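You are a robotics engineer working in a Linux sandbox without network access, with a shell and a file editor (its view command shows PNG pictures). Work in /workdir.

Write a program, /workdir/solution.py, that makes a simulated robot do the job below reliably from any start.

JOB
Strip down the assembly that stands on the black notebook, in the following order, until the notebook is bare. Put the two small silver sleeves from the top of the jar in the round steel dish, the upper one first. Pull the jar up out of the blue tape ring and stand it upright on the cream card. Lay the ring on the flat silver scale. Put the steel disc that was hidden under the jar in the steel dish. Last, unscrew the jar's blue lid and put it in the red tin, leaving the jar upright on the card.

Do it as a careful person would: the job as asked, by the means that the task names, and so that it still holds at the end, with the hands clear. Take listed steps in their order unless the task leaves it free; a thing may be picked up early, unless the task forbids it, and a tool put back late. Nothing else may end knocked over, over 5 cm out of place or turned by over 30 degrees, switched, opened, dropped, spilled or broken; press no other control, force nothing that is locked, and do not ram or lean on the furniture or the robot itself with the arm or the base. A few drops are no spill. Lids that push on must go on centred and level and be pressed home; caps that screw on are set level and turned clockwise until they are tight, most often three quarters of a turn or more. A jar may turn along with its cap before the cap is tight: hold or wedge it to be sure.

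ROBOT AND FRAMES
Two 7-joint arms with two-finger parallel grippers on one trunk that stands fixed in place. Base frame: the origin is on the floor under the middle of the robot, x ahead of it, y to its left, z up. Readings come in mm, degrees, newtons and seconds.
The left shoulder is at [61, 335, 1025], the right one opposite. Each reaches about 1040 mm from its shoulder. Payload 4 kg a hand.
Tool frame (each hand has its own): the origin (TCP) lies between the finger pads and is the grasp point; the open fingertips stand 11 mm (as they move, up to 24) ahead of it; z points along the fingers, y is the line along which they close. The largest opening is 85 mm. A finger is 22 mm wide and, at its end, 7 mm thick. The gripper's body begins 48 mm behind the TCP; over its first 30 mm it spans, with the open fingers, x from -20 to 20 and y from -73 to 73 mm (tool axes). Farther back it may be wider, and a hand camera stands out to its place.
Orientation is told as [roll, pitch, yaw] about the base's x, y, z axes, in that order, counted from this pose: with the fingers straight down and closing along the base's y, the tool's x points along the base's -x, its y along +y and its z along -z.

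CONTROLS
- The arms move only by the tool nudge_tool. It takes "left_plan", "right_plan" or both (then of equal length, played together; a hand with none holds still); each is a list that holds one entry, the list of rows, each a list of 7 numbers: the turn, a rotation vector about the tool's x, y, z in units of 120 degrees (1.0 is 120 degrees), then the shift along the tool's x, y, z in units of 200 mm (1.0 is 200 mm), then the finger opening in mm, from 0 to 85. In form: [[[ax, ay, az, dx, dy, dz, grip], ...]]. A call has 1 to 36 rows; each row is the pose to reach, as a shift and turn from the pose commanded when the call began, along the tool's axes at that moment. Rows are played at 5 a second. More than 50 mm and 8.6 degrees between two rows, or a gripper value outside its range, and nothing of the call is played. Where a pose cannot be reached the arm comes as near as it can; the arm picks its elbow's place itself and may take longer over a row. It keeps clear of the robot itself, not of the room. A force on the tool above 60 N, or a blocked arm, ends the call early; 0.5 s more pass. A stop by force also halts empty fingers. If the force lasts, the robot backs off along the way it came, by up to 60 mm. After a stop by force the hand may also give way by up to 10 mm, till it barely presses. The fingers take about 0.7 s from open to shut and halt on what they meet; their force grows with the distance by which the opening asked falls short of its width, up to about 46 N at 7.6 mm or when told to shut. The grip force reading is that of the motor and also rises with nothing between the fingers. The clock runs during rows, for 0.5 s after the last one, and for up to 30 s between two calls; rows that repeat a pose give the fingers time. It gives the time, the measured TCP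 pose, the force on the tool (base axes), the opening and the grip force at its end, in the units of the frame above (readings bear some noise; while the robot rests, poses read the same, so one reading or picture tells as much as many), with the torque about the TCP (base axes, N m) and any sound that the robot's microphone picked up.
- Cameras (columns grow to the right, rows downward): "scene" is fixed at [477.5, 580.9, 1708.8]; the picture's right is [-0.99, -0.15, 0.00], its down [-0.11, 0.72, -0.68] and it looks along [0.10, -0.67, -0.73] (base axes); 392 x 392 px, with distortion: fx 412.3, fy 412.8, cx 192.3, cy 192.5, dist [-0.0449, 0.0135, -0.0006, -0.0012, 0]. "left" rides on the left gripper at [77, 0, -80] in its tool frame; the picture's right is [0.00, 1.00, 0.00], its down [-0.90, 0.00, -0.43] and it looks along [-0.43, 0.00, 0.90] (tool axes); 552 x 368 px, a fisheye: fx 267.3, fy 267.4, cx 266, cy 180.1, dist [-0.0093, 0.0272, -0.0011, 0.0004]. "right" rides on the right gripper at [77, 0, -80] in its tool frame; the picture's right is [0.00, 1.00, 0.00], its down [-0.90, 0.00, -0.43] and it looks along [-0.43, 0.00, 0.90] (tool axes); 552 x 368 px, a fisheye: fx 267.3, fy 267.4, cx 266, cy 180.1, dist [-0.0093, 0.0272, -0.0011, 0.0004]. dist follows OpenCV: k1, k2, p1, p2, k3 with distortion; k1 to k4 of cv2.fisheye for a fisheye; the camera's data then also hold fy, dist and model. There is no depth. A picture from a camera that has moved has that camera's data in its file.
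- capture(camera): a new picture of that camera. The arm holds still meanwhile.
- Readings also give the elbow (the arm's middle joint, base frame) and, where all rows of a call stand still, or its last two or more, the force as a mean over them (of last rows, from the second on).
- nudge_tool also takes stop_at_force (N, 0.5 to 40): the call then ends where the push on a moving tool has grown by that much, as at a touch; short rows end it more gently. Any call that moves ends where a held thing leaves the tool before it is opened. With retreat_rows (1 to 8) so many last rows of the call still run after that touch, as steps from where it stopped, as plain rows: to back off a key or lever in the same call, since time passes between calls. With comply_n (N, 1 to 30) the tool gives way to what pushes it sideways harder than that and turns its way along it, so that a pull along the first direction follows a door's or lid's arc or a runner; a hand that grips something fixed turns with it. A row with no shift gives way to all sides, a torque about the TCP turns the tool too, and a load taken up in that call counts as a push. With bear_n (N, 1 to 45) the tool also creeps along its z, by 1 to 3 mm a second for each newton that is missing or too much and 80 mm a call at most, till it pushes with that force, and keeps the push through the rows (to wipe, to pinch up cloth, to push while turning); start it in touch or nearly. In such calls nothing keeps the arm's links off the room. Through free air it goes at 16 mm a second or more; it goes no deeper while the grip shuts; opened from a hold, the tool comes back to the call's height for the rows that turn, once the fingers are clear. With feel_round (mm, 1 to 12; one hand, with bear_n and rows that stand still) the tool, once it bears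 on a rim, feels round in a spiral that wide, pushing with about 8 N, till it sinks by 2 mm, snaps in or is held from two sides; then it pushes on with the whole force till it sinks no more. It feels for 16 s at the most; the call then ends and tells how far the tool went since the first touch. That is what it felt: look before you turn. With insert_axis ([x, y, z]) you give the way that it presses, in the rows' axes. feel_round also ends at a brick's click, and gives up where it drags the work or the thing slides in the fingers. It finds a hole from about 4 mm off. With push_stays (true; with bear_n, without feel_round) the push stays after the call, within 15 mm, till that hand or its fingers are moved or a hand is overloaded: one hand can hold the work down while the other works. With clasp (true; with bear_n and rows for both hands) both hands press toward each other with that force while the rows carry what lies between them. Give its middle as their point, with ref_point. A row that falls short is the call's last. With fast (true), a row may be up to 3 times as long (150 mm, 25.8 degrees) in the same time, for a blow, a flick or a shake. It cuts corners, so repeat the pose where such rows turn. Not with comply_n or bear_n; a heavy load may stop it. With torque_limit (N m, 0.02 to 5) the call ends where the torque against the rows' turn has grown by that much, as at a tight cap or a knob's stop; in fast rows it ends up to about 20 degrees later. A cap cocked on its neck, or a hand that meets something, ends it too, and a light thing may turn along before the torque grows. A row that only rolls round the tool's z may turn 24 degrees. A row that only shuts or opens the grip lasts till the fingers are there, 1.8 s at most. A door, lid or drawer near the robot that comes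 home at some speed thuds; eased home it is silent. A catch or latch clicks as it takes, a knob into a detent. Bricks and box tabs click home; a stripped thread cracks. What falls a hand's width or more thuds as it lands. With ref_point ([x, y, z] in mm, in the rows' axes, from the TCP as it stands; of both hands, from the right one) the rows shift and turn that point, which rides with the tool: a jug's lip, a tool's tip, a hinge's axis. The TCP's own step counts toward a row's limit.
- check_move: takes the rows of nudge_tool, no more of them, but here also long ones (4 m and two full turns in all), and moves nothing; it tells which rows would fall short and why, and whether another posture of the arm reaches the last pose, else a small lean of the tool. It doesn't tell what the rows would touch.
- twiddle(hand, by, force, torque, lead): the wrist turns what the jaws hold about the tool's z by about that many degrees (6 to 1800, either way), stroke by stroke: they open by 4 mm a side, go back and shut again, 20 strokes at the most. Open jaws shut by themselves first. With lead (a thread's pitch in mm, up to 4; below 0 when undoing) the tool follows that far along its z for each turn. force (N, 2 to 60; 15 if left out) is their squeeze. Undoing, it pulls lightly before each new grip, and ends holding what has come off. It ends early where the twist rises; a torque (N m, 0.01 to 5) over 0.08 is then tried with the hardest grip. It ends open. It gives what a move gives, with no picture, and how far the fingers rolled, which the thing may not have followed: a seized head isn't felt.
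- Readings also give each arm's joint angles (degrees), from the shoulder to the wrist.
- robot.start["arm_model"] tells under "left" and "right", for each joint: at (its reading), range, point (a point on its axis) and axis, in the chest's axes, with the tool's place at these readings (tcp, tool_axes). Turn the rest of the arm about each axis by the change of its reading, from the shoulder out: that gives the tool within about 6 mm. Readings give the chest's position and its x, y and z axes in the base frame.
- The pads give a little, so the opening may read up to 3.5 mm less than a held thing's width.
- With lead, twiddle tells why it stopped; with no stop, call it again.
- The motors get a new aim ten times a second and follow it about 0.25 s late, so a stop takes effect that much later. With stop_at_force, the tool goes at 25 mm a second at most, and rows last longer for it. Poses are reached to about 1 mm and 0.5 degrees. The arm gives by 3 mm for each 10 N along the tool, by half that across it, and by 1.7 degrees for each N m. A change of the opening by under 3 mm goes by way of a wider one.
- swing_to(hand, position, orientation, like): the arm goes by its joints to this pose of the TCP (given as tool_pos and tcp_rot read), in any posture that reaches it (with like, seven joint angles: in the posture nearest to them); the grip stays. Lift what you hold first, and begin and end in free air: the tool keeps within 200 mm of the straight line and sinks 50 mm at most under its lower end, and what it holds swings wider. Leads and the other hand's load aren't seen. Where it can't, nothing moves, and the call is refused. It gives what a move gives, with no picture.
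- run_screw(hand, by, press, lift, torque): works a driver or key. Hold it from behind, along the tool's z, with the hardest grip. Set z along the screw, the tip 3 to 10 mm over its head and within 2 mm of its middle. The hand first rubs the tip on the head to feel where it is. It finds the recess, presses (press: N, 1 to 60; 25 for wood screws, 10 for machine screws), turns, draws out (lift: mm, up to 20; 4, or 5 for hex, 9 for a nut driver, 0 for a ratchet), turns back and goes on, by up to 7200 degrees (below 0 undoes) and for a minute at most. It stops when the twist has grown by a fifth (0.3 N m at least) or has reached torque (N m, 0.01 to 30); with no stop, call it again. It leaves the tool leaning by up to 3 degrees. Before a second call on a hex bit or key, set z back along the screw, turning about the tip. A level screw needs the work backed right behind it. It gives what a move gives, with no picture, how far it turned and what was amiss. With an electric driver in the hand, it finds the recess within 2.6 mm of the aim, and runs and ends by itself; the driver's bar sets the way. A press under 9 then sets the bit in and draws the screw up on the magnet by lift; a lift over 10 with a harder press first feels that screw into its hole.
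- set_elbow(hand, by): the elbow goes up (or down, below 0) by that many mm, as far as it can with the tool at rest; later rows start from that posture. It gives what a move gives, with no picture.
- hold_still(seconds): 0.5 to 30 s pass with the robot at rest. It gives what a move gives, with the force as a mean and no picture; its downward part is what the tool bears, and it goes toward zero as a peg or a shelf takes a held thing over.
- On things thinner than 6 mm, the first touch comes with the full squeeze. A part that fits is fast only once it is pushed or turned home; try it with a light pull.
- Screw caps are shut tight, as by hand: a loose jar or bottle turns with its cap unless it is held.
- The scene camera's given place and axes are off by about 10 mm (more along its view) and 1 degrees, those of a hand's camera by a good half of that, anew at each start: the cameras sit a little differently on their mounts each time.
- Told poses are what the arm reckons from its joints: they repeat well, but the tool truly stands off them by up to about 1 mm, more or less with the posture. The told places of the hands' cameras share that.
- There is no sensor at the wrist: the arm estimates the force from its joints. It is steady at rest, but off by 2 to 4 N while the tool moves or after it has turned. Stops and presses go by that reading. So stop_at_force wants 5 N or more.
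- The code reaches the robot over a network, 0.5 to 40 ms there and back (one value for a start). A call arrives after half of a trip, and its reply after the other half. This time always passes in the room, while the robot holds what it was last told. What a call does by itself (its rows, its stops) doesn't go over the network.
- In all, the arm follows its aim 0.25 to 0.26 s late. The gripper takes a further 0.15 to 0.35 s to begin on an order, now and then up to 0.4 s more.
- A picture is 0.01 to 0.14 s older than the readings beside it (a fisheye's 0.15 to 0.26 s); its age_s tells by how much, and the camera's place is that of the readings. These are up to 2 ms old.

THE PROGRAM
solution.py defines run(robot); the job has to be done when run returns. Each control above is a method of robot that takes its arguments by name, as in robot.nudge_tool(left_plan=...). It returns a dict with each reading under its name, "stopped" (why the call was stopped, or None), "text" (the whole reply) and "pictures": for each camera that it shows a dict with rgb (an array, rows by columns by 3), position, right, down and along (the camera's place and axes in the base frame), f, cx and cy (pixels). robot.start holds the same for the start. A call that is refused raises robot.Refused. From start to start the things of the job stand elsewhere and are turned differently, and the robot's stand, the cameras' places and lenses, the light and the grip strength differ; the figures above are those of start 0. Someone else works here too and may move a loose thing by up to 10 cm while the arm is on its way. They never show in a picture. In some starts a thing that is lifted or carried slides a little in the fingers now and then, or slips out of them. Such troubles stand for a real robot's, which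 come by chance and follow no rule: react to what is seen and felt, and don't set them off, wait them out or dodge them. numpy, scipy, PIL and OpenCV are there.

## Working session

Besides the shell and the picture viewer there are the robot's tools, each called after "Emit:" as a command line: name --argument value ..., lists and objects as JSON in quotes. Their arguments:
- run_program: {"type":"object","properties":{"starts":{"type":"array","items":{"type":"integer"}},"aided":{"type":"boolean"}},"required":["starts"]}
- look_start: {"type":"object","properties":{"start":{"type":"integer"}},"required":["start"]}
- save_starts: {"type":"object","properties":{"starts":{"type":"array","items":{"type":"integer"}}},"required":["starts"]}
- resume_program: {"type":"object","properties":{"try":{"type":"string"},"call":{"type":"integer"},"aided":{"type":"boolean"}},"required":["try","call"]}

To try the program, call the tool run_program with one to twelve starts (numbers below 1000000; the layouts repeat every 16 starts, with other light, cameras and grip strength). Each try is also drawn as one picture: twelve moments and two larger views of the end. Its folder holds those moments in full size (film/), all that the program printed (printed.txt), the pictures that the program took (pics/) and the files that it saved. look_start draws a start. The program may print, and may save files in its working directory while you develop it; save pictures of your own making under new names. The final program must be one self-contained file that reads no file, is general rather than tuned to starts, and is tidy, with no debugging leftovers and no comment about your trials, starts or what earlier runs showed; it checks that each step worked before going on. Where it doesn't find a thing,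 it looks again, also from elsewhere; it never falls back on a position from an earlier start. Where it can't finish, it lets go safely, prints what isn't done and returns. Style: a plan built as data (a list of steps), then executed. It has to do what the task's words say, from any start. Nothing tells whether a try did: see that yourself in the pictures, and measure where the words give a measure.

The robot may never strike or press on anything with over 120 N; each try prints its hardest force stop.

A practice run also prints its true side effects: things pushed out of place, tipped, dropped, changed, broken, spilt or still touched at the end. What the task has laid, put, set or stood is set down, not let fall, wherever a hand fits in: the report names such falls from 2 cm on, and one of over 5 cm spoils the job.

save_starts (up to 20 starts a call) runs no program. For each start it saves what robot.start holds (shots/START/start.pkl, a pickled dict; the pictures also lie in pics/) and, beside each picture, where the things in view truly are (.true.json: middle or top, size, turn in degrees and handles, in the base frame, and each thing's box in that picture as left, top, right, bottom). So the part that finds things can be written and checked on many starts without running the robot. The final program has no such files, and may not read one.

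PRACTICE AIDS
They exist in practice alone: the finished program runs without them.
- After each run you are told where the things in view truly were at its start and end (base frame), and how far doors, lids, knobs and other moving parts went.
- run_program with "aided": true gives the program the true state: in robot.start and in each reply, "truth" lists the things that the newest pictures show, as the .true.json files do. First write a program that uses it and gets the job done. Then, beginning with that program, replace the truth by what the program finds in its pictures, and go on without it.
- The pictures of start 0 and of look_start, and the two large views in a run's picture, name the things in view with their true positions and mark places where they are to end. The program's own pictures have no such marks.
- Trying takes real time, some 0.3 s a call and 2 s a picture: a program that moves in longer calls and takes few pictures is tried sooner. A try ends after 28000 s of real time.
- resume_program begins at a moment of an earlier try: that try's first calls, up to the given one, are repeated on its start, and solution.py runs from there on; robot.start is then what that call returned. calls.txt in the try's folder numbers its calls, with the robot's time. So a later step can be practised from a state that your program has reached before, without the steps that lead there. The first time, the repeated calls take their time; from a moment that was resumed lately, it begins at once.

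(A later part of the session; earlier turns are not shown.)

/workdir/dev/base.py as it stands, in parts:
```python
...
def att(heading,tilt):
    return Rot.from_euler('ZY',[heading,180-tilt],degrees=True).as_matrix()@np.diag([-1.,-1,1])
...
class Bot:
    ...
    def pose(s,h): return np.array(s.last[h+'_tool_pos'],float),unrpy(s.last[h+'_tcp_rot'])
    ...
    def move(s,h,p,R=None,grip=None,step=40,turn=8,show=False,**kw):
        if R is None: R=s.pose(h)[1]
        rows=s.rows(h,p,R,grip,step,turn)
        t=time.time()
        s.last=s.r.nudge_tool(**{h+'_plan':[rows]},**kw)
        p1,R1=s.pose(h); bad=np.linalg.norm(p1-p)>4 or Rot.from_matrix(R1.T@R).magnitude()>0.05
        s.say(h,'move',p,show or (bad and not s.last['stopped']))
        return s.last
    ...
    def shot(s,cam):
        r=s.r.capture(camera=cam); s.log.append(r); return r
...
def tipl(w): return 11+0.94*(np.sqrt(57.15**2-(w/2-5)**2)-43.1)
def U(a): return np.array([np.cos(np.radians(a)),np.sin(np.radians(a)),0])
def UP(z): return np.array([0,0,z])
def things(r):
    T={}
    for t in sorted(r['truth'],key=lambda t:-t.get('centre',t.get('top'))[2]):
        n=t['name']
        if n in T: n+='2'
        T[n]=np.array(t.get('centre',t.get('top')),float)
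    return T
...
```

```bash
cd /workdir/runs/006_start0; cat printed.txt | grep -v "TEXT \[\"stopped in row" | sed -e 's/ q \[[^]]*\]//' -e 's/; the commanded pose now.*//' -e 's/ stop None \[\]//' | cut -c1-230 | head -90
```

```text
move right [ 521.4 -265.7 1108.8] -> [520.5, -265.6, 1109.7] [-0.1, 11.7, -94.8] F [0.1, -0.2, -0.6] M [0.2, -0.01, -0.05] w 64.3 0.1 t 162.8
move right [ 524.9 -225.9 1038.8] -> [524.7, -225.4, 1038.2] [-0.3, 12.2, -94.9] F [0.2, 1.5, 2.6] M [-0.27, -0.04, 0.0] w 64.3 0.0 t 166.6
TRUTH [('sample jar', [526.0, -213.0, 944.0], -104.0, 0), ('route card', [526.0, -213.0, 900.0], 92.0, 0), ('jar lid', [526.0, -213.0, 984.0], -104.0, 0)]
move right [ 525.7 -215.9  998.8] -> [526.2, -215.8, 999.2] [0.2, 12.0, -95.2] F [0.2, -1.1, -3.9] M [0.27, 0.0, -0.06] w 64.3 0.3 t 168.9
grip right [0] -> [526.3, -215.8, 999.4] [0.2, 12.0, -95.2] F [-0.9, -0.8, -1.8] M [0.14, -0.14, -0.08] w 54.0 44.6 t 171.0
arc right None -> [527.1, -215.8, 999.8] [0.4, 12.0, -75.7] F [-0.3, -0.8, 2.3] M [0.16, -0.15, -0.71] w 54.0 45.3 t 172.1
    left None -> [522.1, -207.0, 947.0] [-0.3, 78.0, 125.3] F [-1.0, 0.5, 2.1] M [0.22, -0.06, 0.3] w 62.4 45.6 t 172.1
arc right None -> [529.1, -213.8, 1000.4] [0.3, 12.0, -14.1] F [-2.7, -1.0, 1.9] M [0.32, -0.25, -0.59] w 54.0 45.5 t 174.4
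    left None -> [522.0, -206.7, 947.0] [0.2, 78.0, 125.2] F [-0.9, 1.8, 0.0] M [0.1, 0.0, -0.08] w 62.4 46.1 t 174.4
TRUTH [('sample jar', [526.0, -213.0, 944.0], -104.0, 0), ('route card', [526.0, -213.0, 900.0], 92.0, 0), ('jar lid', [526.0, -213.0, 985.0], -23.0, 0)]
move right [ 528.8 -213.8 1011.5] -> [529.4, -214.4, 1005.1] [0.0, 11.8, -14.7] F [-0.8, 1.1, -0.6] M [-0.07, -0.14, 0.07] w 54.0 45.5 t 176.5 stop stopped in row 8 (right hand): the force on the tool changed by as much as was ask
    left None -> [522.0, -207.9, 951.6] [0.4, 78.4, 125.1] F [-0.5, 2.0, 1.1] M [-0.03, 0.05, -0.22] w 62.4 45.6 t 176.5 stop stopped in row 8 (right hand): the force on the tool changed by as much as was asked
TRUTH [('sample jar', [527.0, -214.0, 949.0], -104.0, 0), ('route card', [526.0, -213.0, 900.0], 92.0, 0), ('jar lid', [526.0, -214.0, 990.0], -23.0, 0)]
move right [ 528.8 -213.8  999.5] -> [528.5, -213.5, 1002.0] [-0.1, 12.0, -15.2] F [0.4, -1.9, 7.0] M [0.16, -0.27, -0.04] w 54.0 45.5 t 177.5
grip right [64] -> [527.7, -214.0, 999.2] [-0.3, 12.4, -15.3] F [-0.4, 2.0, 2.6] M [-0.18, -0.07, 0.04] w 64.0 0.2 t 179.0
arc right None -> [526.0, -215.4, 999.4] [0.0, 11.8, -94.9] F [1.8, 0.8, -0.8] M [-0.18, 0.31, 0.48] w 64.0 0.1 t 182.1
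    left None -> [522.1, -207.9, 951.3] [0.4, 78.4, 125.1] F [-0.3, 0.4, 0.6] M [0.23, 0.09, -0.04] w 62.4 44.7 t 182.1
grip right [0] -> [526.2, -215.3, 999.4] [0.1, 11.8, -94.9] F [2.0, -1.2, 0.7] M [0.06, 0.33, 0.39] w 53.5 44.7 t 183.6
arc right None -> [527.0, -215.3, 999.9] [0.1, 11.9, -75.0] F [1.2, 0.9, 1.1] M [-0.19, 0.01, 0.24] w 53.5 45.6 t 184.8
    left None -> [522.2, -207.9, 951.5] [0.1, 78.4, 124.9] F [-0.5, -0.6, 0.9] M [0.27, -0.1, 0.0] w 62.4 45.3 t 184.8
arc right None -> [528.3, -214.4, 999.9] [-0.1, 12.0, -15.2] F [2.4, 0.4, 1.4] M [0.04, 0.3, 0.02] w 53.5 44.9 t 187.1
    left None -> [522.4, -207.9, 950.9] [0.1, 78.2, 124.9] F [1.4, -0.8, 0.5] M [0.43, 0.27, -0.15] w 62.4 44.5 t 187.1
TRUTH [('sample jar', [527.0, -214.0, 949.0], -104.0, 0), ('route card', [526.0, -213.0, 900.0], 92.0, 0), ('jar lid', [527.0, -214.0, 990.0], 56.0, 0)]
move right [ 528.8 -213.8 1012.2] -> [528.3, -214.7, 1001.8] [-0.1, 12.0, -15.2] F [-2.8, 1.8, 0.1] M [-0.4, -0.34, -0.08] w 53.5 45.4 t 188.6 stop stopped in row 5 (right hand): the force on the tool changed by as much as was ask
    left None -> [522.1, -208.1, 953.2] [0.1, 78.2, 124.8] F [-1.0, 0.4, 0.5] M [0.25, -0.05, 0.15] w 62.4 45.3 t 188.6 stop stopped in row 5 (right hand): the force on the tool changed by as much as was asked
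TRUTH [('sample jar', [527.0, -215.0, 951.0], -104.0, 0), ('route card', [526.0, -213.0, 900.0], 92.0, 0), ('jar lid', [526.0, -215.0, 993.0], 56.0, 0)]
move right [ 528.8 -213.8 1000.2] -> [528.9, -214.0, 1001.4] [0.1, 12.1, -14.8] F [-4.0, 0.3, 0.9] M [-0.22, -0.37, -0.07] w 53.5 45.0 t 189.4
grip right [64] -> [528.7, -213.1, 1000.5] [0.5, 12.3, -14.7] F [-1.1, 1.1, -0.8] M [-0.11, 0.04, -0.01] w 64.3 0.0 t 190.9
arc right None -> [526.0, -216.2, 1000.4] [-0.1, 11.6, -95.0] F [-1.9, 2.9, -1.2] M [-0.56, -0.17, 0.21] w 64.3 0.0 t 193.8
    left None -> [522.3, -208.3, 953.5] [0.4, 78.4, 125.1] F [0.2, 1.1, 1.0] M [0.26, 0.05, -0.06] w 62.4 45.2 t 193.8
grip right [0] -> [526.3, -216.5, 1000.7] [0.0, 11.7, -95.0] F [-1.3, 2.6, 0.1] M [-0.5, -0.15, 0.25] w 53.2 45.8 t 195.6
arc right None -> [526.9, -215.9, 1000.4] [0.1, 11.8, -74.9] F [-0.4, 2.8, 1.2] M [-0.78, -0.09, 0.21] w 53.2 45.7 t 196.8
    left None -> [522.2, -207.7, 952.9] [-0.2, 78.3, 124.6] F [-0.3, 1.8, -0.3] M [0.45, 0.24, -0.09] w 62.4 45.2 t 196.8
arc right None -> [528.7, -213.9, 1000.9] [-0.1, 11.8, -15.1] F [-2.0, -1.4, 1.9] M [-0.34, -0.31, -0.05] w 53.2 45.4 t 199.1
    left None -> [522.3, -207.3, 952.7] [0.0, 78.2, 124.8] F [-1.8, 3.8, -2.8] M [0.17, 0.07, 0.02] w 62.4 45.0 t 199.1
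TRUTH [('sample jar', [527.0, -214.0, 950.0], -104.0, 0), ('route card', [526.0, -213.0, 900.0], 92.0, 0), ('jar lid', [527.0, -214.0, 993.0], 136.0, 0)]
move right [ 528.8 -213.8 1012.9] -> [528.5, -214.0, 1004.8] [-0.1, 11.8, -15.1] F [0.4, -5.1, 1.5] M [0.34, -0.03, -0.04] w 53.2 45.6 t 201.0 stop stopped in row 6 (right hand): the force on the tool changed by as much as was ask
    left None -> [522.2, -207.3, 956.8] [0.1, 78.2, 124.8] F [-0.9, 4.0, 0.4] M [0.2, 0.17, -0.09] w 62.4 44.8 t 201.0 stop stopped in row 6 (right hand): the force on the tool changed by as much as was asked
TRUTH [('sample jar', [526.0, -214.0, 954.0], -104.0, 0), ('route card', [526.0, -213.0, 900.0], 92.0, 0), ('jar lid', [526.0, -214.0, 997.0], 136.0, 0)]
move right [ 528.8 -213.8 1000.9] -> [528.6, -213.9, 1003.0] [0.0, 12.2, -15.1] F [0.0, -3.6, 2.6] M [-0.08, -0.1, 0.08] w 53.2 45.2 t 201.9
grip right [64] -> [528.7, -212.7, 1001.1] [0.4, 12.4, -15.0] F [1.7, 0.6, 0.0] M [-0.16, 0.26, 0.03] w 64.0 0.0 t 203.5
arc right None -> [525.4, -216.2, 1001.1] [-0.2, 11.9, -95.0] F [2.1, -1.9, -0.4] M [-0.03, 0.23, 0.4] w 64.0 0.1 t 206.4
    left None -> [522.2, -207.9, 956.7] [0.5, 78.4, 125.1] F [0.2, 1.3, 1.2] M [0.25, 0.19, -0.3] w 62.4 45.2 t 206.4
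grip right [0] -> [526.0, -216.4, 1001.1] [-0.1, 11.9, -95.0] F [2.1, -0.3, 1.0] M [-0.29, 0.22, 0.27] w 53.5 45.2 t 208.1
arc right None -> [527.2, -216.5, 1001.4] [0.0, 12.2, -75.0] F [0.4, -2.4, 4.5] M [0.04, -0.01, 0.2] w 53.5 45.1 t 209.3
    left None -> [522.2, -208.0, 956.2] [-0.6, 78.2, 124.1] F [-1.3, 1.3, -1.7] M [0.12, 0.12, -0.02] w 62.4 45.8 t 209.3
arc right None -> [528.5, -213.3, 1001.4] [-0.3, 11.8, -14.9] F [0.9, -3.2, 2.2] M [0.18, -0.02, -0.13] w 53.5 45.6 t 211.6
    left None -> [522.1, -207.2, 956.0] [0.2, 78.4, 124.9] F [-2.5, 3.4, -0.7] M [0.22, 0.09, 0.02] w 62.4 44.8 t 211.6
TRUTH [('sample jar', [526.0, -213.0, 953.0], -104.0, 0), ('route card', [526.0, -213.0, 900.0], 92.0, 0), ('jar lid', [526.0, -213.0, 996.0], -143.0, 0)]
move right [ 528.8 -213.8 1013.6] -> [528.9, -213.1, 1013.6] [0.2, 12.0, -14.8] F [-2.2, 0.0, -0.5] M [-0.14, -0.17, -0.02] w 53.5 45.2 t 213.9
    left None -> [522.2, -207.8, 956.5] [0.4, 78.4, 125.1] F [0.2, 0.7, 1.5] M [0.37, 0.22, -0.06] w 62.4 45.2 t 213.9
TRUTH [('sample jar', [527.0, -214.0, 954.0], -104.0, 0), ('route card', [526.0, -213.0, 900.0], 92.0, 0), ('jar lid', [526.0, -213.0, 1009.0], -143.0, 0)]
move right [ 528.8 -213.8 1031.6] -> [528.4, -214.2, 1031.2] [0.2, 12.0, -14.8] F [2.0, 1.7, 1.2] M [-0.12, 0.18, 0.2] w 53.5 44.8 t 215.3
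TRUTH [('sample jar', [527.0, -214.0, 954.0], -104.0, 0), ('route card', [526.0, -213.0, 900.0], 92.0, 0), ('jar lid', [526.0, -213.0, 1026.0], -143.0, 0)]
```

```bash
cd /workdir/dev; cat > e6.py <<'E'
def run(robot):
    b=Bot(robot); h='left'
    def tr():
        r=b.shot(h); T=things(r); D=T['steel dish']
        print('PROBE',[(t['name'][:12],(np.array(t['centre'])-D).round(0).tolist(),round(float(np.hypot(*(np.array(t['centre'])-D)[:2])),1),t['tilt']) for t in r['truth'] if t['name'] in('aluminium spacer','steel disc')],D); return T
    b.move(h,[640,210,1000],att(0,10),grip=0); T=tr()
    for nm,zt in(('aluminium spacer',918),('aluminium spacer2',918)):
        D=T['steel dish']; S=T[nm]; a=np.degrees(np.arctan2(*(S-D)[1::-1])); R=att(a,8)
        g=np.array([D[0],D[1],zt])-R[:,2]*24-U(a)*4
        b.move(h,g+UP(40),R); b.move(h,g,R,step=5,stop_at_force=6); b.move(h,g+U(a)*14,R,step=1.5); b.move(h,g,R,step=5); b.move(h,g+UP(60),R); T=tr()
    b.move(h,[430,380,1000],att(0,0),grip=22)
    for hd,sg in((0,1),(90,1)):
      for w in (22,44):
        for d in (3,9,15,21,27,33,40):
            b.move(h,[425,380,900-d+tipl(w)],att(hd,0),grip=w)
            b.move(h,[500,380,900-d+tipl(w)],att(hd,0),step=4,stop_at_force=6); p=b.pose(h)[0]
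            b.move(h,p-[5,0,0],att(hd,0)); b.move(h,p+[6,0,0],att(hd,0),step=0.8,stop_at_force=5); p=b.pose(h)[0]
            print('PROBE edge',hd,w,d,(900-p[2]+tipl(w)).round(1),p[0]+(11 if hd==0 else w/2),b.last['left_wrist_force'])
            b.move(h,p-[20,0,0],att(hd,0))
    b.move(h,[430,380,1050],att(0,0))
    b.move(h,[680,380,1000],att(0,85)); b.move(h,[680,380,910],att(0,85),step=3,stop_at_force=6); print('PROBE box',b.pose(h)[0]); b.shot('scene')
    b.move(h,[680,380,1050],att(0,60))
E
cat base.py e6.py > ../solution.py
```

```text
(no output)
```

Emit:
resume_program --try "003_start0" --call 101 --aided true

```text
start 0: the program ran to its end; ended at 400 s after 160 calls; force stops 0; side effects: none; picture: runs/007_start0/film.png
truly, at the start (base frame, mm): aluminium spacer middle [670.0, -6.0, 1046.0], turned -90.0 degrees; steel dish middle [661.0, 210.0, 918.0], turned 131.0 degrees; aluminium spacer middle [670.0, -6.0, 1026.0], turned -90.0 degrees; sample jar middle [670.0, -6.0, 969.0], turned -90.0 degrees; route card middle [526.0, -213.0, 900.0], turned 92.0 degrees; masking tape middle [670.0, -6.0, 925.0], turned -90.0 degrees; parts scale pan top [688.0, -366.0, 918.0], turned -90.0 degrees; steel disc middle [670.0, -6.0, 919.0], turned -90.0 degrees; reject tin middle [668.0, -197.0, 918.0], turned 101.0 degrees; jar lid middle [670.0, -6.0, 1009.0], turned -90.0 degrees; parts scale tare button middle [584.0, -421.0, 919.0], slid to -0.0 (shut 0.0, open 2.0); notebook middle [670.0, -6.0, 906.0], turned -90.0 degrees
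truly, at the end (base frame, mm): aluminium spacer middle [684.0, 228.0, 914.0], turned -58.0 degrees; steel dish middle [668.0, 207.0, 918.0], turned 131.0 degrees; aluminium spacer middle [686.0, 187.0, 914.0], turned -103.0 degrees; sample jar middle [527.0, -213.0, 944.0], turned -104.0 degrees; route card middle [526.0, -213.0, 900.0], turned 92.0 degrees; masking tape middle [688.0, -367.0, 930.0], turned -120.0 degrees; parts scale pan top [688.0, -366.0, 918.0], turned -90.0 degrees; steel disc middle [654.0, 212.0, 910.0], turned -67.0 degrees; reject tin middle [668.0, -197.0, 918.0], turned 101.0 degrees; parts scale middle [670.0, -366.0, 909.0], turned -90.0 degrees; parts scale tare button middle [584.0, -421.0, 919.0], slid to -0.0 (shut 0.0, open 2.0); vee block middle [790.0, 494.0, 914.0], turned -90.0 degrees; jar lid middle [527.0, -213.0, 984.0], turned -104.0 degrees; orange switch cable middle [913.0, -554.0, 1069.0]; aluminium tag middle [775.0, 594.0, 901.0], turned -93.0 degrees; sample stand middle [900.0, 494.0, 912.0], turned -90.0 degrees
truly, parts that move: parts scale tare button slides from 0 (shut) to 2 (open) mm: -0 at the start, -0 to -0 on the way, -0 at the end
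.9 0.0 q [6.5, 22.8, 18.3, 112.7, -9.4, 45.6, -72.9] t 381.8 stop stopped in row 7 (left hand): the force on the tool changed by as much as was asked; the commanded pose now lies on the row's line, as far along as the tool got []
   TEXT ["stopped in row 7 (left hand): the force on the tool changed by as much as was asked; the commanded pose now lies on the row's line, as far along as the tool got"]
move left [437.7 379.8 883.1] -> [437.3, 379.9, 882.0] [-0.1, -0.2, -90.1] F [0.6, 0.1, 1.5] M [0.12, -0.12, 0.09] w 43.9 0.1 q [5.8, 22.6, 18.1, 113.3, -9.8, 45.7, -72.0] t 382.6 stop None []
move left [448.7 379.8 883.1] -> [442.1, 379.8, 883.1] [-0.1, -0.2, -90.1] F [-1.0, -0.9, 0.1] M [0.13, -0.03, -0.15] w 43.9 0.0 q [5.9, 23.0, 18.1, 112.4, -9.9, 46.2, -72.1] t 384.8 stop stopped in row 8 (left hand): the force on the tool changed by as much as was asked; the commanded pose now lies on the row's line, as far along as the tool got []
   TEXT ["stopped in row 8 (left hand): the force on the tool changed by as much as was asked; the commanded pose now lies on the row's line, as far along as the tool got"]
PROBE edge 90 44 40 38.7 464.1 [-1.0, -0.9, 0.1]
move left [422.1 379.8 883.1] -> [421.7, 379.7, 882.7] [-0.2, -0.2, -89.6] F [0.0, -0.5, 0.5] M [0.14, 0.15, -0.07] w 43.9 0.0 q [6.1, 20.9, 18.5, 116.0, -9.5, 44.7, -72.3] t 385.5 stop None []
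move left [ 430  380 1050] -> [430.1, 379.0, 1049.7] [-0.2, -0.1, 180.0] F [-0.8, -1.5, -1.7] M [0.08, 0.07, -0.17] w 43.9 0.1 q [-4.0, 9.4, 4.3, 95.5, -0.5, 75.2, 8.4] t 388.4 stop None []
move left [ 680  380 1000] -> [680.3, 379.4, 1000.7] [0.2, 84.9, -179.9] F [-3.4, -1.2, -1.3] M [0.1, -0.22, 0.06] w 43.9 0.1 q [-40.5, 52.5, -44.2, 130.6, 5.7, -73.9, 32.9] t 393.1 stop None []
move left [680 380 910] -> [679.9, 380.5, 945.0] [0.3, 84.7, -179.9] F [-1.0, -0.2, 0.8] M [0.12, 0.07, -0.04] w 43.9 0.1 q [-37.9, 61.3, -39.3, 129.9, 10.8, -80.9, 34.1] t 397.9 stop stopped in row 22 (left hand): the force on the tool changed by as much as was asked; the commanded pose now lies on the row's line, as far along as the tool got []
   TEXT ["stopped in row 22 (left hand): the force on the tool changed by as much as was asked; the commanded pose now lies on the row's line, as far along as the tool got"]
PROBE box [679.9 380.5 945. ]
move left [ 680  380 1050] -> [679.8, 379.8, 1050.8] [0.1, 60.7, -179.8] F [1.1, -0.3, -0.3] M [-0.12, 0.05, -0.05] w 43.9 0.1 q [-36.6, 22.7, -37.0, 115.9, -18.7, -16.4, 30.5] t 399.7 stop None []
```

```bash
cd /workdir/runs/007_start0; grep PROBE printed.txt
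```

```text
PROBE [('aluminium sp', [15.0, 21.0, -4.0], 25.8, 0), ('aluminium sp', [10.0, -18.0, -4.0], 20.6, 0), ('steel disc', [-15.0, 5.0, -8.0], 15.8, 0)] [664. 208. 918.]
PROBE [('aluminium sp', [16.0, 22.0, -4.0], 27.2, 0), ('aluminium sp', [14.0, -15.0, -4.0], 20.5, 0), ('steel disc', [-14.0, 5.0, -8.0], 14.9, 0)] [665. 210. 918.]
PROBE [('aluminium sp', [16.0, 21.0, -4.0], 26.4, 0), ('aluminium sp', [18.0, -20.0, -4.0], 26.9, 0), ('steel disc', [-14.0, 5.0, -8.0], 14.9, 0)] [668. 207. 918.]
PROBE edge 0 22 3 2.8 479.9 [-1.1, 1.4, -0.2]
PROBE edge 0 22 9 8.7 480.0 [-0.1, 0.5, 0.0]
PROBE edge 0 22 15 14.9 480.1 [-0.9, -0.3, -0.9]
PROBE edge 0 22 21 20.7 480.2 [-0.1, 0.0, 1.9]
PROBE edge 0 22 27 26.4 480.0 [-1.7, 1.2, -0.5]
PROBE edge 0 22 33 32.4 479.8 [-0.3, 0.1, 0.4]
PROBE edge 0 22 40 39.3 478.7 [0.0, 0.0, -0.9]
PROBE edge 0 44 3 3.1 479.9 [-2.4, -1.9, -2.3]
PROBE edge 0 44 9 8.9 480.1 [-0.7, -0.1, -0.1]
PROBE edge 0 44 15 14.4 479.9 [0.4, -0.7, 0.7]
PROBE edge 0 44 21 20.6 480.1 [0.7, 1.1, 0.8]
PROBE edge 0 44 27 26.8 480.2 [-0.6, 0.3, 1.2]
PROBE edge 0 44 33 33.3 479.8 [-1.5, -0.4, 1.5]
PROBE edge 0 44 40 39.8 478.5 [-0.9, -1.5, 0.3]
PROBE edge 90 22 3 6.0 484.7 [-4.1, 1.8, -0.5]
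PROBE edge 90 22 9 8.6 467.3 [-3.6, 1.0, 0.1]
PROBE edge 90 22 15 15.5 466.6 [-2.5, 0.5, -0.5]
PROBE edge 90 22 21 20.8 466.4 [-0.7, 1.8, -0.8]
PROBE edge 90 22 27 26.4 466.6 [-0.2, -0.1, 0.2]
PROBE edge 90 22 33 33.3 466.0 [-0.8, 1.3, 0.5]
PROBE edge 90 22 40 38.8 464.5 [-1.5, -0.2, 2.6]
PROBE edge 90 44 3 5.4 485.1 [-3.1, 0.1, -1.1]
PROBE edge 90 44 9 8.9 468.4 [-3.2, 0.8, -0.5]
PROBE edge 90 44 15 14.0 467.8 [-3.4, -0.2, 1.0]
PROBE edge 90 44 21 21.5 466.5 [-0.5, -0.5, 0.4]
PROBE edge 90 44 27 26.7 466.4 [-1.6, -0.6, -1.6]
PROBE edge 90 44 33 32.9 466.0 [-1.4, -0.1, -1.1]
PROBE edge 90 44 40 38.7 464.1 [-1.0, -0.9, 0.1]
PROBE box [679.9 380.5 945. ]
```

```bash
cd /workdir/dev; cat > motion.py <<'E'
import numpy as np
import cv2
from scipy.spatial.transform import Rotation

BENCH = 900.0
UP = np.array([0.0, 0.0, 1.0])


class Trouble(Exception):
    """A step cannot go on as planned."""


class Dropped(Trouble):
    """The held thing has left the fingers."""


def way(heading):
    a = np.radians(heading)
    return np.array([np.cos(a), np.sin(a), 0.0])


def bearing(v):
    return float(np.degrees(np.arctan2(v[1], v[0])))


def at(xy, z):
    return np.array([xy[0], xy[1], z], float)


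def gap(a, b):
    return float(np.hypot(a[0] - b[0], a[1] - b[1]))


def attitude(heading, tilt):
    a, t = way(heading), np.radians(tilt)
    x, z = a * np.cos(t) + UP * np.sin(t), a * np.sin(t) - UP * np.cos(t)
    return np.column_stack([x, np.cross(z, x), z])


def tip_lead(opening):
    return 11 + 0.94 * (np.sqrt(57.15 ** 2 - (opening / 2 - 5) ** 2) - 43.1)


class Pose:
    def __init__(self, p, heading, tilt):
        self.p, self.heading, self.tilt = np.array(p, float), float(heading), float(tilt)
        self.axes = attitude(heading, tilt)

    def __add__(self, shift):
        return Pose(self.p + shift, self.heading, self.tilt)

    def at_height(self, z):
        return Pose(at(self.p, z), self.heading, self.tilt)

    def toward(self, other, s):
        return Pose(self.p + s * (other.p - self.p), self.heading + s * (other.heading - self.heading),
                    self.tilt + s * (other.tilt - self.tilt))


def pinch(point, heading, tilt, width, ahead=0.0):
    axes = attitude(heading, tilt)
    return Pose(point - axes[:, 2] * tip_lead(width) - axes[:, 0] * ahead, heading, tilt)


class Hand:
    def __init__(self, robot, side):
        self.robot, self.side, self.reply = robot, side, robot.start
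        model = robot.start["arm_model"][side]
        joints = np.array(model["point"])
        self.shoulder = np.array(robot.start["chest position"]) + joints[1]
        self.upper, self.fore = np.linalg.norm(joints[3] - joints[1]), np.linalg.norm(joints[5] - joints[3])
        self.length = np.linalg.norm(model["tcp"] - joints[5])
        self.sign = 1 if side == "left" else -1
        self.opening = 85.0
        self.aim = self.measured()
        self.pose = Pose(self.aim[0], bearing(self.aim[1][:, 0]) % 360 - (360 if side == "left" else 0), 0)
        self.holding = False

    def read(self, name):
        return self.reply[f"{self.side}_{name}"]

    def measured(self):
        turn = Rotation.from_euler("xyz", self.read("tcp_rot"), degrees=True).as_matrix()
        return np.array(self.read("tool_pos"), float), turn @ np.diag([-1.0, 1.0, -1.0])

    def radial(self, p):
        return bearing(at(p, 0) - self.shoulder)

    def reaches(self, pose):
        v = pose.p - self.length * pose.axes[:, 2] - self.shoulder
        d = np.linalg.norm(v)
        if not 270 < d < self.upper + self.fore - 12:
            return False
        dip = np.arcsin(v[2] / d) - np.arccos((d * d + self.fore ** 2 - self.upper ** 2) / (2 * d * self.fore))
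        forearm = way(bearing(v)) * np.cos(dip) + UP * np.sin(dip)
        return forearm @ pose.axes[:, 2] > np.cos(np.radians(110))

    def play(self, poses, **options):
        p0, axes0 = self.aim
        rows = [[*(Rotation.from_matrix(axes0.T @ q.axes).as_rotvec(degrees=True) / 120).tolist(),
                 *(axes0.T @ (q.p - p0) / 200).tolist(), float(self.opening)] for q in poses]
        self.reply = self.robot.nudge_tool(**{self.side + "_plan": [rows]}, **options)
        p, axes = self.measured()
        last = poses[-1]
        off = Rotation.from_matrix(last.axes.T @ axes).as_rotvec()
        arrived = not self.reply["stopped"] and np.linalg.norm(p - last.p) < 6 and np.linalg.norm(off) < 0.06
        if arrived:
            self.aim = last.p + 0.25 * (p - last.p), last.axes @ Rotation.from_rotvec(0.25 * off).as_matrix()
            self.pose = last
        else:
            near = min([self.pose, *poses], key=lambda q: np.linalg.norm(q.p - p) + 100 * np.linalg.norm(q.axes - axes))
            self.aim, self.pose = (p, axes), Pose(p, near.heading, near.tilt)
        trace(self, last, arrived, options)
        if self.holding and self.read("grip_width") < self.holding - 6:
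            self.holding = False
            raise Dropped("it slipped out of the fingers")
        return arrived

    def go(self, *stops, step=35.0, turn=7.5, opening=None, **options):
        if opening is not None:
            self.opening = opening
        poses, start = [], self.pose
        for stop in stops:
            swing = np.hypot(stop.heading - start.heading, stop.tilt - start.tilt)
            n = max(1, int(np.ceil(max(np.linalg.norm(stop.p - start.p) / step, swing / turn))))
            poses += [start.toward(stop, k / n) for k in range(1, n + 1)]
            start = stop
        return all(self.play(poses[i:i + 36], **options) for i in range(0, len(poses), 36))

    def move(self, *stops, **options):
        if not self.go(*stops, **options):
            raise Trouble(f"the {self.side} hand did not get through: {self.reply['stopped']}")

    def fingers(self, opening):
        self.opening, self.holding = opening, False
        self.play([self.pose] * 2)
        return self.read("grip_width")
E
cat > aided1.py <<'E'
import pickle
def trace(h,last,arrived,options):
    L=h.reply; s=h.side
    ex=[l for l in L['text'].split('\n') if not l.startswith(('left_','right_','chest','time_s')) and 'allow a turn' not in l and 'as much as was asked' not in l]
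    print(f"t{L['time_s']:.1f} {s} {np.round(last.p,1)} h{last.heading:.0f} t{last.tilt:.0f} -> {L[s+'_tool_pos']} F{L[s+'_wrist_force']} w{L[s+'_grip_width']} q{np.round(L[s+'_joint angles']).astype(int).tolist()} e{np.round(L[s+'_elbow']).astype(int).tolist()}",'' if arrived else ('touch' if L['stopped'] and not ex else 'SHORT'),'NOTE '+str(ex) if ex else '')
NAMES={'jar':'sample jar','dish':'steel dish','tin':'reject tin','card':'route card','ring':'masking tape','disc':'steel disc','lid':'jar lid','pan':'parts scale pan'}
class W:
    def __init__(s,robot):
        s.r=robot; s.T={}; s.log=[]; s.upd(robot.start)
    def upd(s,r):
        sp=[]
        for t in r['truth']:
            n=t['name']; c=np.array(t.get('centre',t.get('top')),float)
            if n=='parts scale': n='parts scale pan'; c=c+[18,0,9]
            if n=='aluminium spacer': sp.append((c.tolist(),t['tilt'])); continue
            if n in s.T and n in('steel dish','reject tin','route card','parts scale pan','notebook') and np.linalg.norm(s.T[n]-c)>8: print('NOTE MOVED',n,s.T[n],c)
            s.T[n]=c
        s.sp=sp
    def look(s,h,tag):
        r=s.r.capture(camera=h.side); s.upd(r); p,a=h.measured()
        s.log.append(dict(tag=tag,side=h.side,pic=r['pictures'][h.side],truth=r['truth'],tcp=p,axes=a,width=h.read('grip_width'),known=dict(s.T)))
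        print('  look',tag,s.sp,[(t['name'],t['centre'],t['tilt']) for t in r['truth'] if t['name'] in('sample jar','jar lid','masking tape','steel disc','steel dish')])
    def __getitem__(s,k): return s.T[NAMES[k]]
def tilt_for(h,pts,lo=5):
    for t in range(lo,46):
        if all(h.reaches(Pose(p,h.radial(p)+d,t)) for p,d in pts): return t
    return 45
def grab(h,w):
    g=h.fingers(0)
    if abs(g-w)>4: raise Trouble(f'grip {g}')
    h.holding=g
def setdown(h,pose):
    if h.go(pose+UP*9,step=6,stop_at_force=7): h.go(pose+UP*-6,step=1.5,stop_at_force=5)
    print('NOTE setdown dz',(h.pose.p-pose.p)[2].round(1))
def home(h): return Pose([600,h.sign*300,1150],0,27)
def job(robot,w):
    L,R=Hand(robot,'left'),Hand(robot,'right')
    for h in(L,R):
        h.move(Pose([430,h.sign*300,1180],-h.sign*90,0),home(h)); w.look(h,'home')
    for h in(R,L):
        A=w['jar']; rad=h.radial(A)
        for d,t,back,z in((-50,30,60,1130),(0,35,130,1120),(50,30,60,1130),(0,22,30,1110)):
            p=Pose(at(A,z)-way(rad+d)*back,rad+d,t)
            while not h.reaches(p): p=p+way(rad)*-10
            h.move(p); w.look(h,'calib')
        if h is R: h.move(home(h))
    h=L
    for top,side in((1056,1),(1036,-1)):
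        A,D=w['jar'],w['dish']
        t=tilt_for(h,[(at(A,top+25),0),(at(D,975),28)],10)
        g=pinch(at(A,top-13),h.radial(A),t,22)
        hov=g+UP*45-way(g.heading)*25 if False else g+(UP*45+way(g.heading)*-25)
        h.move(h.pose.at_height(max(h.pose.p[2],hov.p[2])) if h.reaches(h.pose.at_height(hov.p[2])) else Pose(at(h.pose.p-way(h.pose.heading)*60,hov.p[2]),h.pose.heading,max(t,25)),hov,opening=50); w.look(h,'pick sleeve')
        h.move(g+UP*20,g,step=10); grab(h,22); h.move(g+UP*15,step=8)
        for k in range(3):
            D=w['dish']; hd=h.radial(D)+28*side; spot=D-way(hd)*8; q=pinch(at(spot,911),hd,t,22)
            hov=q+(UP*55+way(hd)*-20)
            if k==0:
                mid=h.pose+ (at(D,0)-at(A,0))/gap(A,D)*100
                h.move(mid,hov)
            else: h.move(hov)
            w.look(h,'place sleeve')
            if gap(w['dish'],D)<4: break
        h.move(q+UP*38); setdown(h,q); h.fingers(28)
        n=pinch(at(D+way(hd)*(16+3),912),hd,t,0)
        h.move(n,step=8); h.fingers(0)
        h.move(n+way(hd)*-(24+0),step=3); h.move(n+way(hd)*-12,n+(way(hd)*-12+UP*35),hov,step=15); h.fingers(50); w.look(h,'check sleeve')
    h.move(Pose([540,330,1100],0,27)); 
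    h=R; A,C=w['jar'],w['card']
    t=tilt_for(h,[(at(A,1010),0),(at(C,1010),0)],12)
    g=pinch(at(A,964),h.radial(A),t,64,-3)
    h.move(g+(UP*85+way(g.heading)*-25),opening=85); w.look(h,'pick jar')
    h.move(g+UP*55,g,step=12); grab(h,64); h.move(g+UP*27,step=6); w.look(h,'lifted jar')
    for k in range(3):
        C=w['card']; q=pinch(at(C,939),h.radial(C),t,64,-3); h.move(q+UP*52,step=25); w.look(h,'place jar')
        if gap(w['card'],C)<4: break
    setdown(h,q); h.fingers(85); h.move(q+UP*55,q+(UP*90+way(q.heading)*-25),step=20); w.look(h,'check jar')
    A,S=w['ring'],w['pan']; t=tilt_for(h,[(at(A,1045),0),(at(S,1045),0)],10)
    hd=h.radial(A); g=pinch(at(A+way(hd+90)*47,920),hd,t,19)
    h.move(g+(UP*95+way(hd)*-25),opening=34); w.look(h,'pick ring')
    h.move(g+UP*30,step=20); h.move(g,step=8,stop_at_force=8); grab(h,19); h.move(g+UP*95,step=15)
    for k in range(3):
        S=w['pan']; hd=h.radial(S); q=pinch(at(S+way(hd+90)*47,925),hd,t,19); h.move(q+UP*90); w.look(h,'place ring')
        if gap(w['pan'],S)<4: break
    h.move(q+UP*25); setdown(h,q); h.fingers(34); h.move(q+UP*30,q+(UP*95+way(hd)*-25),step=20); w.look(h,'check ring')
    h.move(Pose([540,-330,1130],0,27))
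    h=L; A,D=w['disc'],w['dish']; t=tilt_for(h,[(at(A,975),0),(at(D+way(h.radial(D))*10,975),0)],10); ah=5-0.1*t
    g=pinch(at(A,914.3+(11+ah)*np.sin(np.radians(t))),h.radial(A),t,44,ah)
    h.move(g+(UP*80+way(g.heading)*-25),opening=62); w.look(h,'pick disc')
    h.move(g+UP*25,step=20); h.move(g,step=5); grab(h,44); h.move(g+UP*40,step=12)
    for k in range(3):
        D=w['dish']; hd=h.radial(D); q=pinch(at(D+way(hd)*10,905.3+(11+ah)*np.sin(np.radians(t))),hd,t,44,ah); hov=q+(UP*55+way(hd)*-25); h.move(hov); w.look(h,'place disc')
        if gap(w['dish'],D)<4: break
    h.move(q+UP*38); setdown(h,q); h.fingers(47.5); h.move(q+UP*35,hov,step=10); w.look(h,'check disc')
    # lid
    J=w['jar']; hh=max(-88,L.radial(J)-40); 
    g=pinch(at(J+way(hh)*8,944),hh,72,64)
    pre=g+g.axes[:,2]*-75
    h.move(h.pose+UP*60 if h.reaches(h.pose+UP*60) else h.pose+(UP*60+way(h.pose.heading)*-50),pre+UP*70,pre,opening=85); w.look(h,'hold jar')
    h.move(g,step=6,stop_at_force=8); grab(h,63)
    h=R; Tn=w['tin']; tt=tilt_for(h,[(at(Tn,975),0)],12)
    best=None
    for t in(12,18,24,30,36):
        ok=[d for d in range(-45,46,5) if h.reaches(pinch(at(J,1005),hh+180+d,t,54))]
        if ok and (best is None or len(ok)>len(best[1])+1): best=t,ok
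    t,ok=best; a,b=hh+180+ok[0],hh+180+ok[-1]; print('NOTE strokes',t,a,b,'tin tilt',tt)
    P=lambda hd,dz=0,t=t,z=981: pinch(at(J,z+dz),hd,t,54)
    h.move(P(a)+(UP*110+way(a)*-60),opening=66); h.move(P(a)+(UP*45+way(a)*-20)); w.look(h,'pick lid')
    h.move(P(a,18),P(a),step=5,stop_at_force=8); done=0
    while done<300:
        grab(h,54); h.move(*[P(x,(done+x-a)/120) for x in np.linspace(a,b,13)[1:]]); done+=b-a; h.fingers(64)
        h.move(*[P(x,done/120) for x in np.linspace(b,a,13)[1:]])
    F=lambda hd,dz=0: pinch(at(J,986.5+dz),hd,tt,54,-3)
    h.move(F(a)); grab(h,54); h.move(*[F(a+x) for x in(5,10,15,20,25)])
    if not h.go(F(a+25,14),step=2,stop_at_force=6): raise Trouble('lid fast')
    h.move(h.pose+(UP*15+way(a)*-15),step=8); w.look(h,'lifted lid'); w.look(L,'open jar')
    L.go(L.pose+UP*-6,step=1,stop_at_force=5); print('NOTE jar down',(L.pose.p-g.p).round(1)); L.fingers(85); L.move(L.pose+g.axes[:,2]*-80,step=12); w.look(L,'open jar'); L.move(L.pose+UP*90,Pose([520,330,1130],0,35))
    for k in range(3):
        Tn=w['tin']; hd=h.radial(Tn); q=pinch(at(Tn+way(hd)*0.1*tt,926),hd,tt,54,-3); hov=q+(UP*(85 if k==0 else 50)+way(hd)*-45); h.move(hov); w.look(h,'place lid')
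        if gap(w['tin'],Tn)<4: break
    h.move(q+UP*28); h.go(q,step=2,stop_at_force=5); print('NOTE lid dz',(h.pose.p-q.p)[2].round(1)); h.fingers(57.5); h.move(q+UP*25,hov,step=10); w.look(h,'check lid')
    h.move(hov+(UP*50+way(hd)*-60),home(h)); w.look(h,'end'); L.move(home(L)); w.look(L,'end')
def run(robot):
    w=W(robot)
    try: job(robot,w)
    except (Trouble,robot.Refused) as e:
        print('NOTE FAIL',repr(e)); 
        robot.hold_still(seconds=2)
        for c in('scene','left','right'):
            r=robot.capture(camera=c); print('NOTE after',c,[(t['name'],t['centre'],t['tilt']) for t in r['truth'] if t['name'] in('aluminium spacer','sample jar','jar lid','masking tape','steel disc','steel dish')])
    pickle.dump(w.log,open('log.pkl','wb'))
E
sed -i 's/hov=g+UP\*45-way(g.heading)\*25 if False else /hov=/' aided1.py; cat motion.py aided1.py > ../solution.py; python3 -m py_compile ../solution.py
```

```text
(no output)
```

Emit:
run_program --starts '[16,21]' --aided true

```text
start 16: the program ran to its end; ended at 70 s after 53 calls; force stops 0; side effects: spacer is still touched; spacer is still touched; picture: runs/008_start16/film.png
truly, at the start (base frame, mm): aluminium spacer middle [670.0, -6.0, 1046.0], turned -90.0 degrees; steel dish middle [661.0, 210.0, 918.0], turned 131.0 degrees; aluminium spacer middle [670.0, -6.0, 1026.0], turned -90.0 degrees; sample jar middle [670.0, -6.0, 969.0], turned -90.0 degrees; route card middle [526.0, -213.0, 900.0], turned 92.0 degrees; masking tape middle [670.0, -6.0, 925.0], turned -90.0 degrees; parts scale pan top [688.0, -366.0, 918.0], turned -90.0 degrees; steel disc middle [670.0, -6.0, 919.0], turned -90.0 degrees; reject tin middle [668.0, -197.0, 918.0], turned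 101.0 degrees; jar lid middle [670.0, -6.0, 1009.0], turned -90.0 degrees; notebook middle [670.0, -6.0, 906.0], turned -90.0 degrees
truly, at the end (base frame, mm): aluminium spacer middle [651.0, 188.0, 914.0], turned -40.0 degrees; steel dish middle [657.0, 208.0, 918.0], turned 132.0 degrees; aluminium spacer middle [659.0, 208.0, 914.0], turned -33.0 degrees; sample jar middle [670.0, -6.0, 969.0], turned -90.0 degrees; route card middle [526.0, -213.0, 900.0], turned 92.0 degrees; masking tape middle [670.0, -6.0, 925.0], turned -90.0 degrees; parts scale pan top [688.0, -366.0, 918.0], turned -90.0 degrees; steel disc middle [670.0, -6.0, 919.0], turned -90.0 degrees; reject tin middle [668.0, -197.0, 918.0], turned 101.0 degrees; notebook middle [670.0, -6.0, 906.0], turned -90.0 degrees; jar lid middle [670.0, -6.0, 1009.0], turned -90.0 degrees; parts scale middle [670.0, -366.0, 909.0], turned -90.0 degrees; parts scale tare button middle [584.0, -421.0, 919.0], slid to -0.0 (shut 0.0, open 2.0); vee block middle [790.0, 494.0, 914.0], turned -90.0 degrees; orange switch cable middle [913.0, -554.0, 1069.0]; aluminium tag middle [775.0, 594.0, 901.0], turned -93.0 degrees
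truly, parts that move: parts scale tare button slides from 0 (shut) to 2 (open) mm: -0 at the start, -0 to -0 on the way, -0 at the end
ar lid', [670.0, -6.0, 1009.0], 0)]
t57.5 left [ 666.    -3.8 1046.5] h-29 t11 -> [666.0, -4.1, 1046.7] F[0.7, 2.0, 0.1] w50.4 q[35, 51, 25, 29, -21, 91, 7] e[333, 148, 1288]  
t58.9 left [ 666.    -3.8 1046.5] h-29 t11 -> [666.2, -4.0, 1045.8] F[0.5, 0.1, -1.0] w21.6 q[35, 51, 25, 30, -21, 91, 7] e[333, 148, 1288]  
t59.9 left [ 666.    -3.8 1061.5] h-29 t11 -> [666.3, -3.4, 1061.5] F[0.7, 2.0, -1.6] w21.6 q[34, 52, 25, 25, -21, 94, 6] e[338, 150, 1284]  
t62.1 left [631.  229.9 989.5] h-40 t11 -> [630.8, 229.7, 989.2] F[2.3, 1.1, -1.2] w21.6 q[20, 33, 24, 74, -22, 67, 47] e[281, 254, 1375]  
  look place sleeve [([632.0, 202.0, 914.0], 0), ([634.0, 227.0, 969.0], 0)] [('steel dish', [656.0, 209.0, 918.0], 0), ('sample jar', [670.0, -6.0, 969.0], 0), ('masking tape', [670.0, -6.0, 925.0], 0), ('steel disc', [670.0, -6.0, 919.0], 0), ('jar lid', [670.0, -6.0, 1009.0], 0)]
t62.8 left [646.4 217.1 972.5] h-40 t11 -> [646.9, 217.0, 971.6] F[1.8, 2.1, -1.0] w21.6 q[21, 36, 24, 72, -23, 66, 46] e[298, 247, 1361]  
t64.7 left [646.4 217.1 943.5] h-40 t11 -> [647.1, 216.4, 950.1] F[-0.5, -1.4, 1.7] w21.6 q[20, 38, 23, 74, -23, 63, 46] e[304, 246, 1357] touch 
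NOTE setdown dz 15.6
t66.1 left [647.1 216.4 950.1] h-40 t11 -> [646.5, 216.8, 950.0] F[-0.4, -0.3, -0.3] w28.4 q[20, 38, 23, 74, -23, 64, 46] e[305, 245, 1356]  
t67.4 left [667.1 199.7 935.6] h-40 t11 -> [666.4, 200.6, 948.8] F[-6.0, 2.0, 18.2] w28.8 q[20, 41, 22, 68, -24, 66, 44] e[322, 240, 1341] SHORT 
NOTE FAIL Trouble('the left hand did not get through: None')
NOTE after scene [('aluminium spacer', [651.0, 188.0, 914.0], 0), ('steel dish', [657.0, 208.0, 918.0], 0), ('aluminium spacer', [659.0, 208.0, 914.0], 0), ('sample jar', [670.0, -6.0, 969.0], 0), ('masking tape', [670.0, -6.0, 925.0], 0), ('steel disc', [670.0, -6.0, 919.0], 0), ('jar lid', [670.0, -6.0, 1009.0], 0)]
NOTE after left [('aluminium spacer', [651.0, 188.0, 914.0], 0), ('steel dish', [657.0, 208.0, 918.0], 0), ('aluminium spacer', [659.0, 208.0, 914.0], 0), ('sample jar', [670.0, -6.0, 969.0], 0), ('masking tape', [670.0, -6.0, 925.0], 0), ('steel disc', [670.0, -6.0, 919.0], 0), ('jar lid', [670.0, -6.0, 1009.0], 0)]
NOTE after right [('aluminium spacer', [651.0, 188.0, 914.0], 0), ('steel dish', [657.0, 208.0, 918.0], 0), ('aluminium spacer', [659.0, 208.0, 914.0], 0), ('sample jar', [670.0, -6.0, 969.0], 0), ('masking tape', [670.0, -6.0, 925.0], 0), ('steel disc', [670.0, -6.0, 919.0], 0), ('jar lid', [670.0, -6.0, 1009.0], 0)]

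start 21: the program ran to its end; ended at 74 s after 53 calls; force stops 0; side effects: spacer is still touched; picture: runs/008_start21/film.png
truly, at the start (base frame, mm): aluminium spacer middle [670.0, 175.0, 1046.0], turned -90.0 degrees; steel dish middle [813.0, 540.0, 918.0], turned 148.0 degrees; aluminium spacer middle [670.0, 175.0, 1026.0], turned -90.0 degrees; sample jar middle [670.0, 175.0, 969.0], turned -90.0 degrees; route card middle [542.0, 4.0, 900.0], turned 108.0 degrees; masking tape middle [670.0, 175.0, 925.0], turned -90.0 degrees; parts scale pan top [688.0, -185.0, 918.0], turned -90.0 degrees; steel disc middle [670.0, 175.0, 919.0], turned -90.0 degrees; reject tin middle [723.0, -5.0, 918.0], turned 5.0 degrees; jar lid middle [670.0, 175.0, 1009.0], turned -90.0 degrees; parts scale tare button middle [584.0, -240.0, 919.0], slid to -0.0 (shut 0.0, open 2.0); parts scale middle [670.0, -185.0, 909.0], turned -90.0 degrees; notebook middle [670.0, 175.0, 906.0], turned -90.0 degrees
truly, at the end (base frame, mm): aluminium spacer middle [811.0, 515.0, 914.0], turned -39.0 degrees; steel dish middle [809.0, 535.0, 918.0], turned 148.0 degrees; aluminium spacer middle [801.0, 538.0, 914.0], turned -94.0 degrees; sample jar middle [670.0, 175.0, 969.0], turned -90.0 degrees; route card middle [542.0, 4.0, 900.0], turned 108.0 degrees; masking tape middle [670.0, 175.0, 925.0], turned -90.0 degrees; parts scale pan top [688.0, -185.0, 918.0], turned -90.0 degrees; steel disc middle [670.0, 175.0, 919.0], turned -90.0 degrees; reject tin middle [723.0, -5.0, 918.0], turned 5.0 degrees; vee block middle [790.0, 675.0, 914.0], turned -90.0 degrees; sample stand middle [900.0, 675.0, 912.0], turned -90.0 degrees; parts scale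 tare button middle [584.0, -240.0, 919.0], slid to -0.0 (shut 0.0, open 2.0); aluminium tag middle [830.0, 775.0, 901.0], turned -89.0 degrees; aluminium tag middle [775.0, 775.0, 901.0], turned -93.0 degrees; aluminium tag middle [885.0, 775.0, 901.0], turned -85.0 degrees; parts scale middle [670.0, -185.0, 909.0], turned -90.0 degrees
truly, parts that move: parts scale tare button slides from 0 (shut) to 2 (open) mm: -0 at the start, -0 to -0 on the way, -0 at the end
, 0), ('masking tape', [670.0, 175.0, 925.0], 0), ('steel disc', [670.0, 175.0, 919.0], 0), ('jar lid', [670.0, 175.0, 1009.0], 0)]
t60.7 left [ 662.1  177.1 1045.5] h-15 t20 -> [661.7, 176.5, 1045.4] F[-0.2, -0.5, 0.4] w49.8 q[25, 30, 19, 72, -13, 60, 9] e[252, 247, 1390]  
t62.1 left [ 662.1  177.1 1045.5] h-15 t20 -> [662.2, 176.9, 1044.9] F[0.1, 0.3, -0.1] w21.7 q[25, 30, 19, 71, -13, 61, 9] e[254, 247, 1389]  
t63.0 left [ 662.1  177.1 1060.5] h-15 t20 -> [661.9, 176.8, 1060.3] F[0.4, 0.8, -1.5] w21.7 q[26, 30, 21, 69, -14, 64, 10] e[251, 244, 1390]  
t66.0 left [772.7 543.1 988.5] h-13 t20 -> [772.8, 543.6, 989.1] F[0.1, 0.0, -0.5] w21.7 q[-17, 54, 15, 36, -24, 76, 40] e[383, 436, 1273]  
  look place sleeve [([790.0, 517.0, 914.0], 0), ([781.0, 542.0, 970.0], 1)] [('steel dish', [808.0, 535.0, 918.0], 0), ('sample jar', [670.0, 175.0, 969.0], 0), ('masking tape', [670.0, 175.0, 925.0], 0), ('steel disc', [670.0, 175.0, 919.0], 0), ('jar lid', [670.0, 175.0, 1009.0], 0)]
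t66.8 left [792.2 538.6 971.5] h-13 t20 -> [791.9, 539.0, 974.0] F[-1.3, -0.8, 0.2] w21.7 q[-17, 57, 15, 30, -24, 77, 38] e[399, 438, 1250]  
t68.7 left [792.2 538.6 942.5] h-13 t20 -> [792.3, 538.5, 949.4] F[0.4, 1.6, 2.9] w21.7 q[-16, 58, 16, 34, -26, 74, 40] e[402, 435, 1246] touch 
NOTE setdown dz 15.9
t70.1 left [792.3 538.5 949.4] h-13 t20 -> [792.3, 538.5, 949.3] F[1.0, 1.7, 2.2] w28.1 q[-16, 58, 16, 34, -26, 74, 40] e[402, 435, 1246]  
t71.4 left [818.5 532.6 934.6] h-13 t20 -> [812.2, 537.8, 949.4] F[-40.6, 4.1, -9.6] w28.5 q[-17, 59, 15, 32, -28, 71, 42] e[406, 440, 1238] SHORT 
NOTE FAIL Trouble('the left hand did not get through: None')
NOTE after scene [('aluminium spacer', [811.0, 515.0, 914.0], 0), ('steel dish', [809.0, 535.0, 918.0], 0), ('aluminium spacer', [801.0, 538.0, 914.0], 0), ('sample jar', [670.0, 175.0, 969.0], 0), ('masking tape', [670.0, 175.0, 925.0], 0), ('steel disc', [670.0, 175.0, 919.0], 0)]
NOTE after left [('aluminium spacer', [811.0, 515.0, 914.0], 0), ('steel dish', [809.0, 535.0, 918.0], 0), ('aluminium spacer', [801.0, 538.0, 914.0], 0), ('sample jar', [670.0, 175.0, 969.0], 0), ('masking tape', [670.0, 175.0, 925.0], 0), ('steel disc', [670.0, 175.0, 919.0], 0)]
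NOTE after right [('aluminium spacer', [811.0, 515.0, 914.0], 0), ('steel dish', [809.0, 535.0, 918.0], 0), ('aluminium spacer', [801.0, 538.0, 914.0], 0), ('sample jar', [670.0, 175.0, 969.0], 0), ('masking tape', [670.0, 175.0, 925.0], 0), ('steel disc', [670.0, 175.0, 919.0], 0)]
```

```bash
cd /workdir/dev; python3 - <<'E'
s=open('aided1.py').read()
s=s.replace("D=w['dish']; hd=h.radial(D)+28*side; spot=D-way(hd)*8; q=pinch(at(spot,911),hd,t,22)","D=w['dish']; hd=h.radial(D)+27; q=pinch(at(D,911),hd,t,22)")
a=s.index("        n=pinch(at(D+way(hd)*(16+3)"); b=s.index("    h.move(Pose([540,330,1100]")
s=s[:a]+"""        h.move(q+UP*24,step=8); h.fingers(0); hd=h.radial(D)+27*side
        lean=6.5*np.tan(np.radians(t))
        N=lambda r: pinch(at(D+way(hd)*(r+lean),917.5),hd,t,0,-11)
        h.move(N(13.5)+UP*20,step=10); h.move(N(13.5),step=4,stop_at_force=6); h.move(N(-16.3),step=3); h.move(N(-10),N(-10)+UP*25,q+(UP*60+way(hd)*-30),step=15); h.fingers(50); w.look(h,'check sleeve')
"""+s[b:]
open('aided1.py','w').write(s)
E
cat motion.py aided1.py > ../solution.py; cat > notes.sh <<'E'
for d in "$@"; do echo "== $d"; grep -h "NOTE\|SHORT" $d/printed.txt | cut -c1-${W:-330}; done
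E
```

```text
(no output)
```

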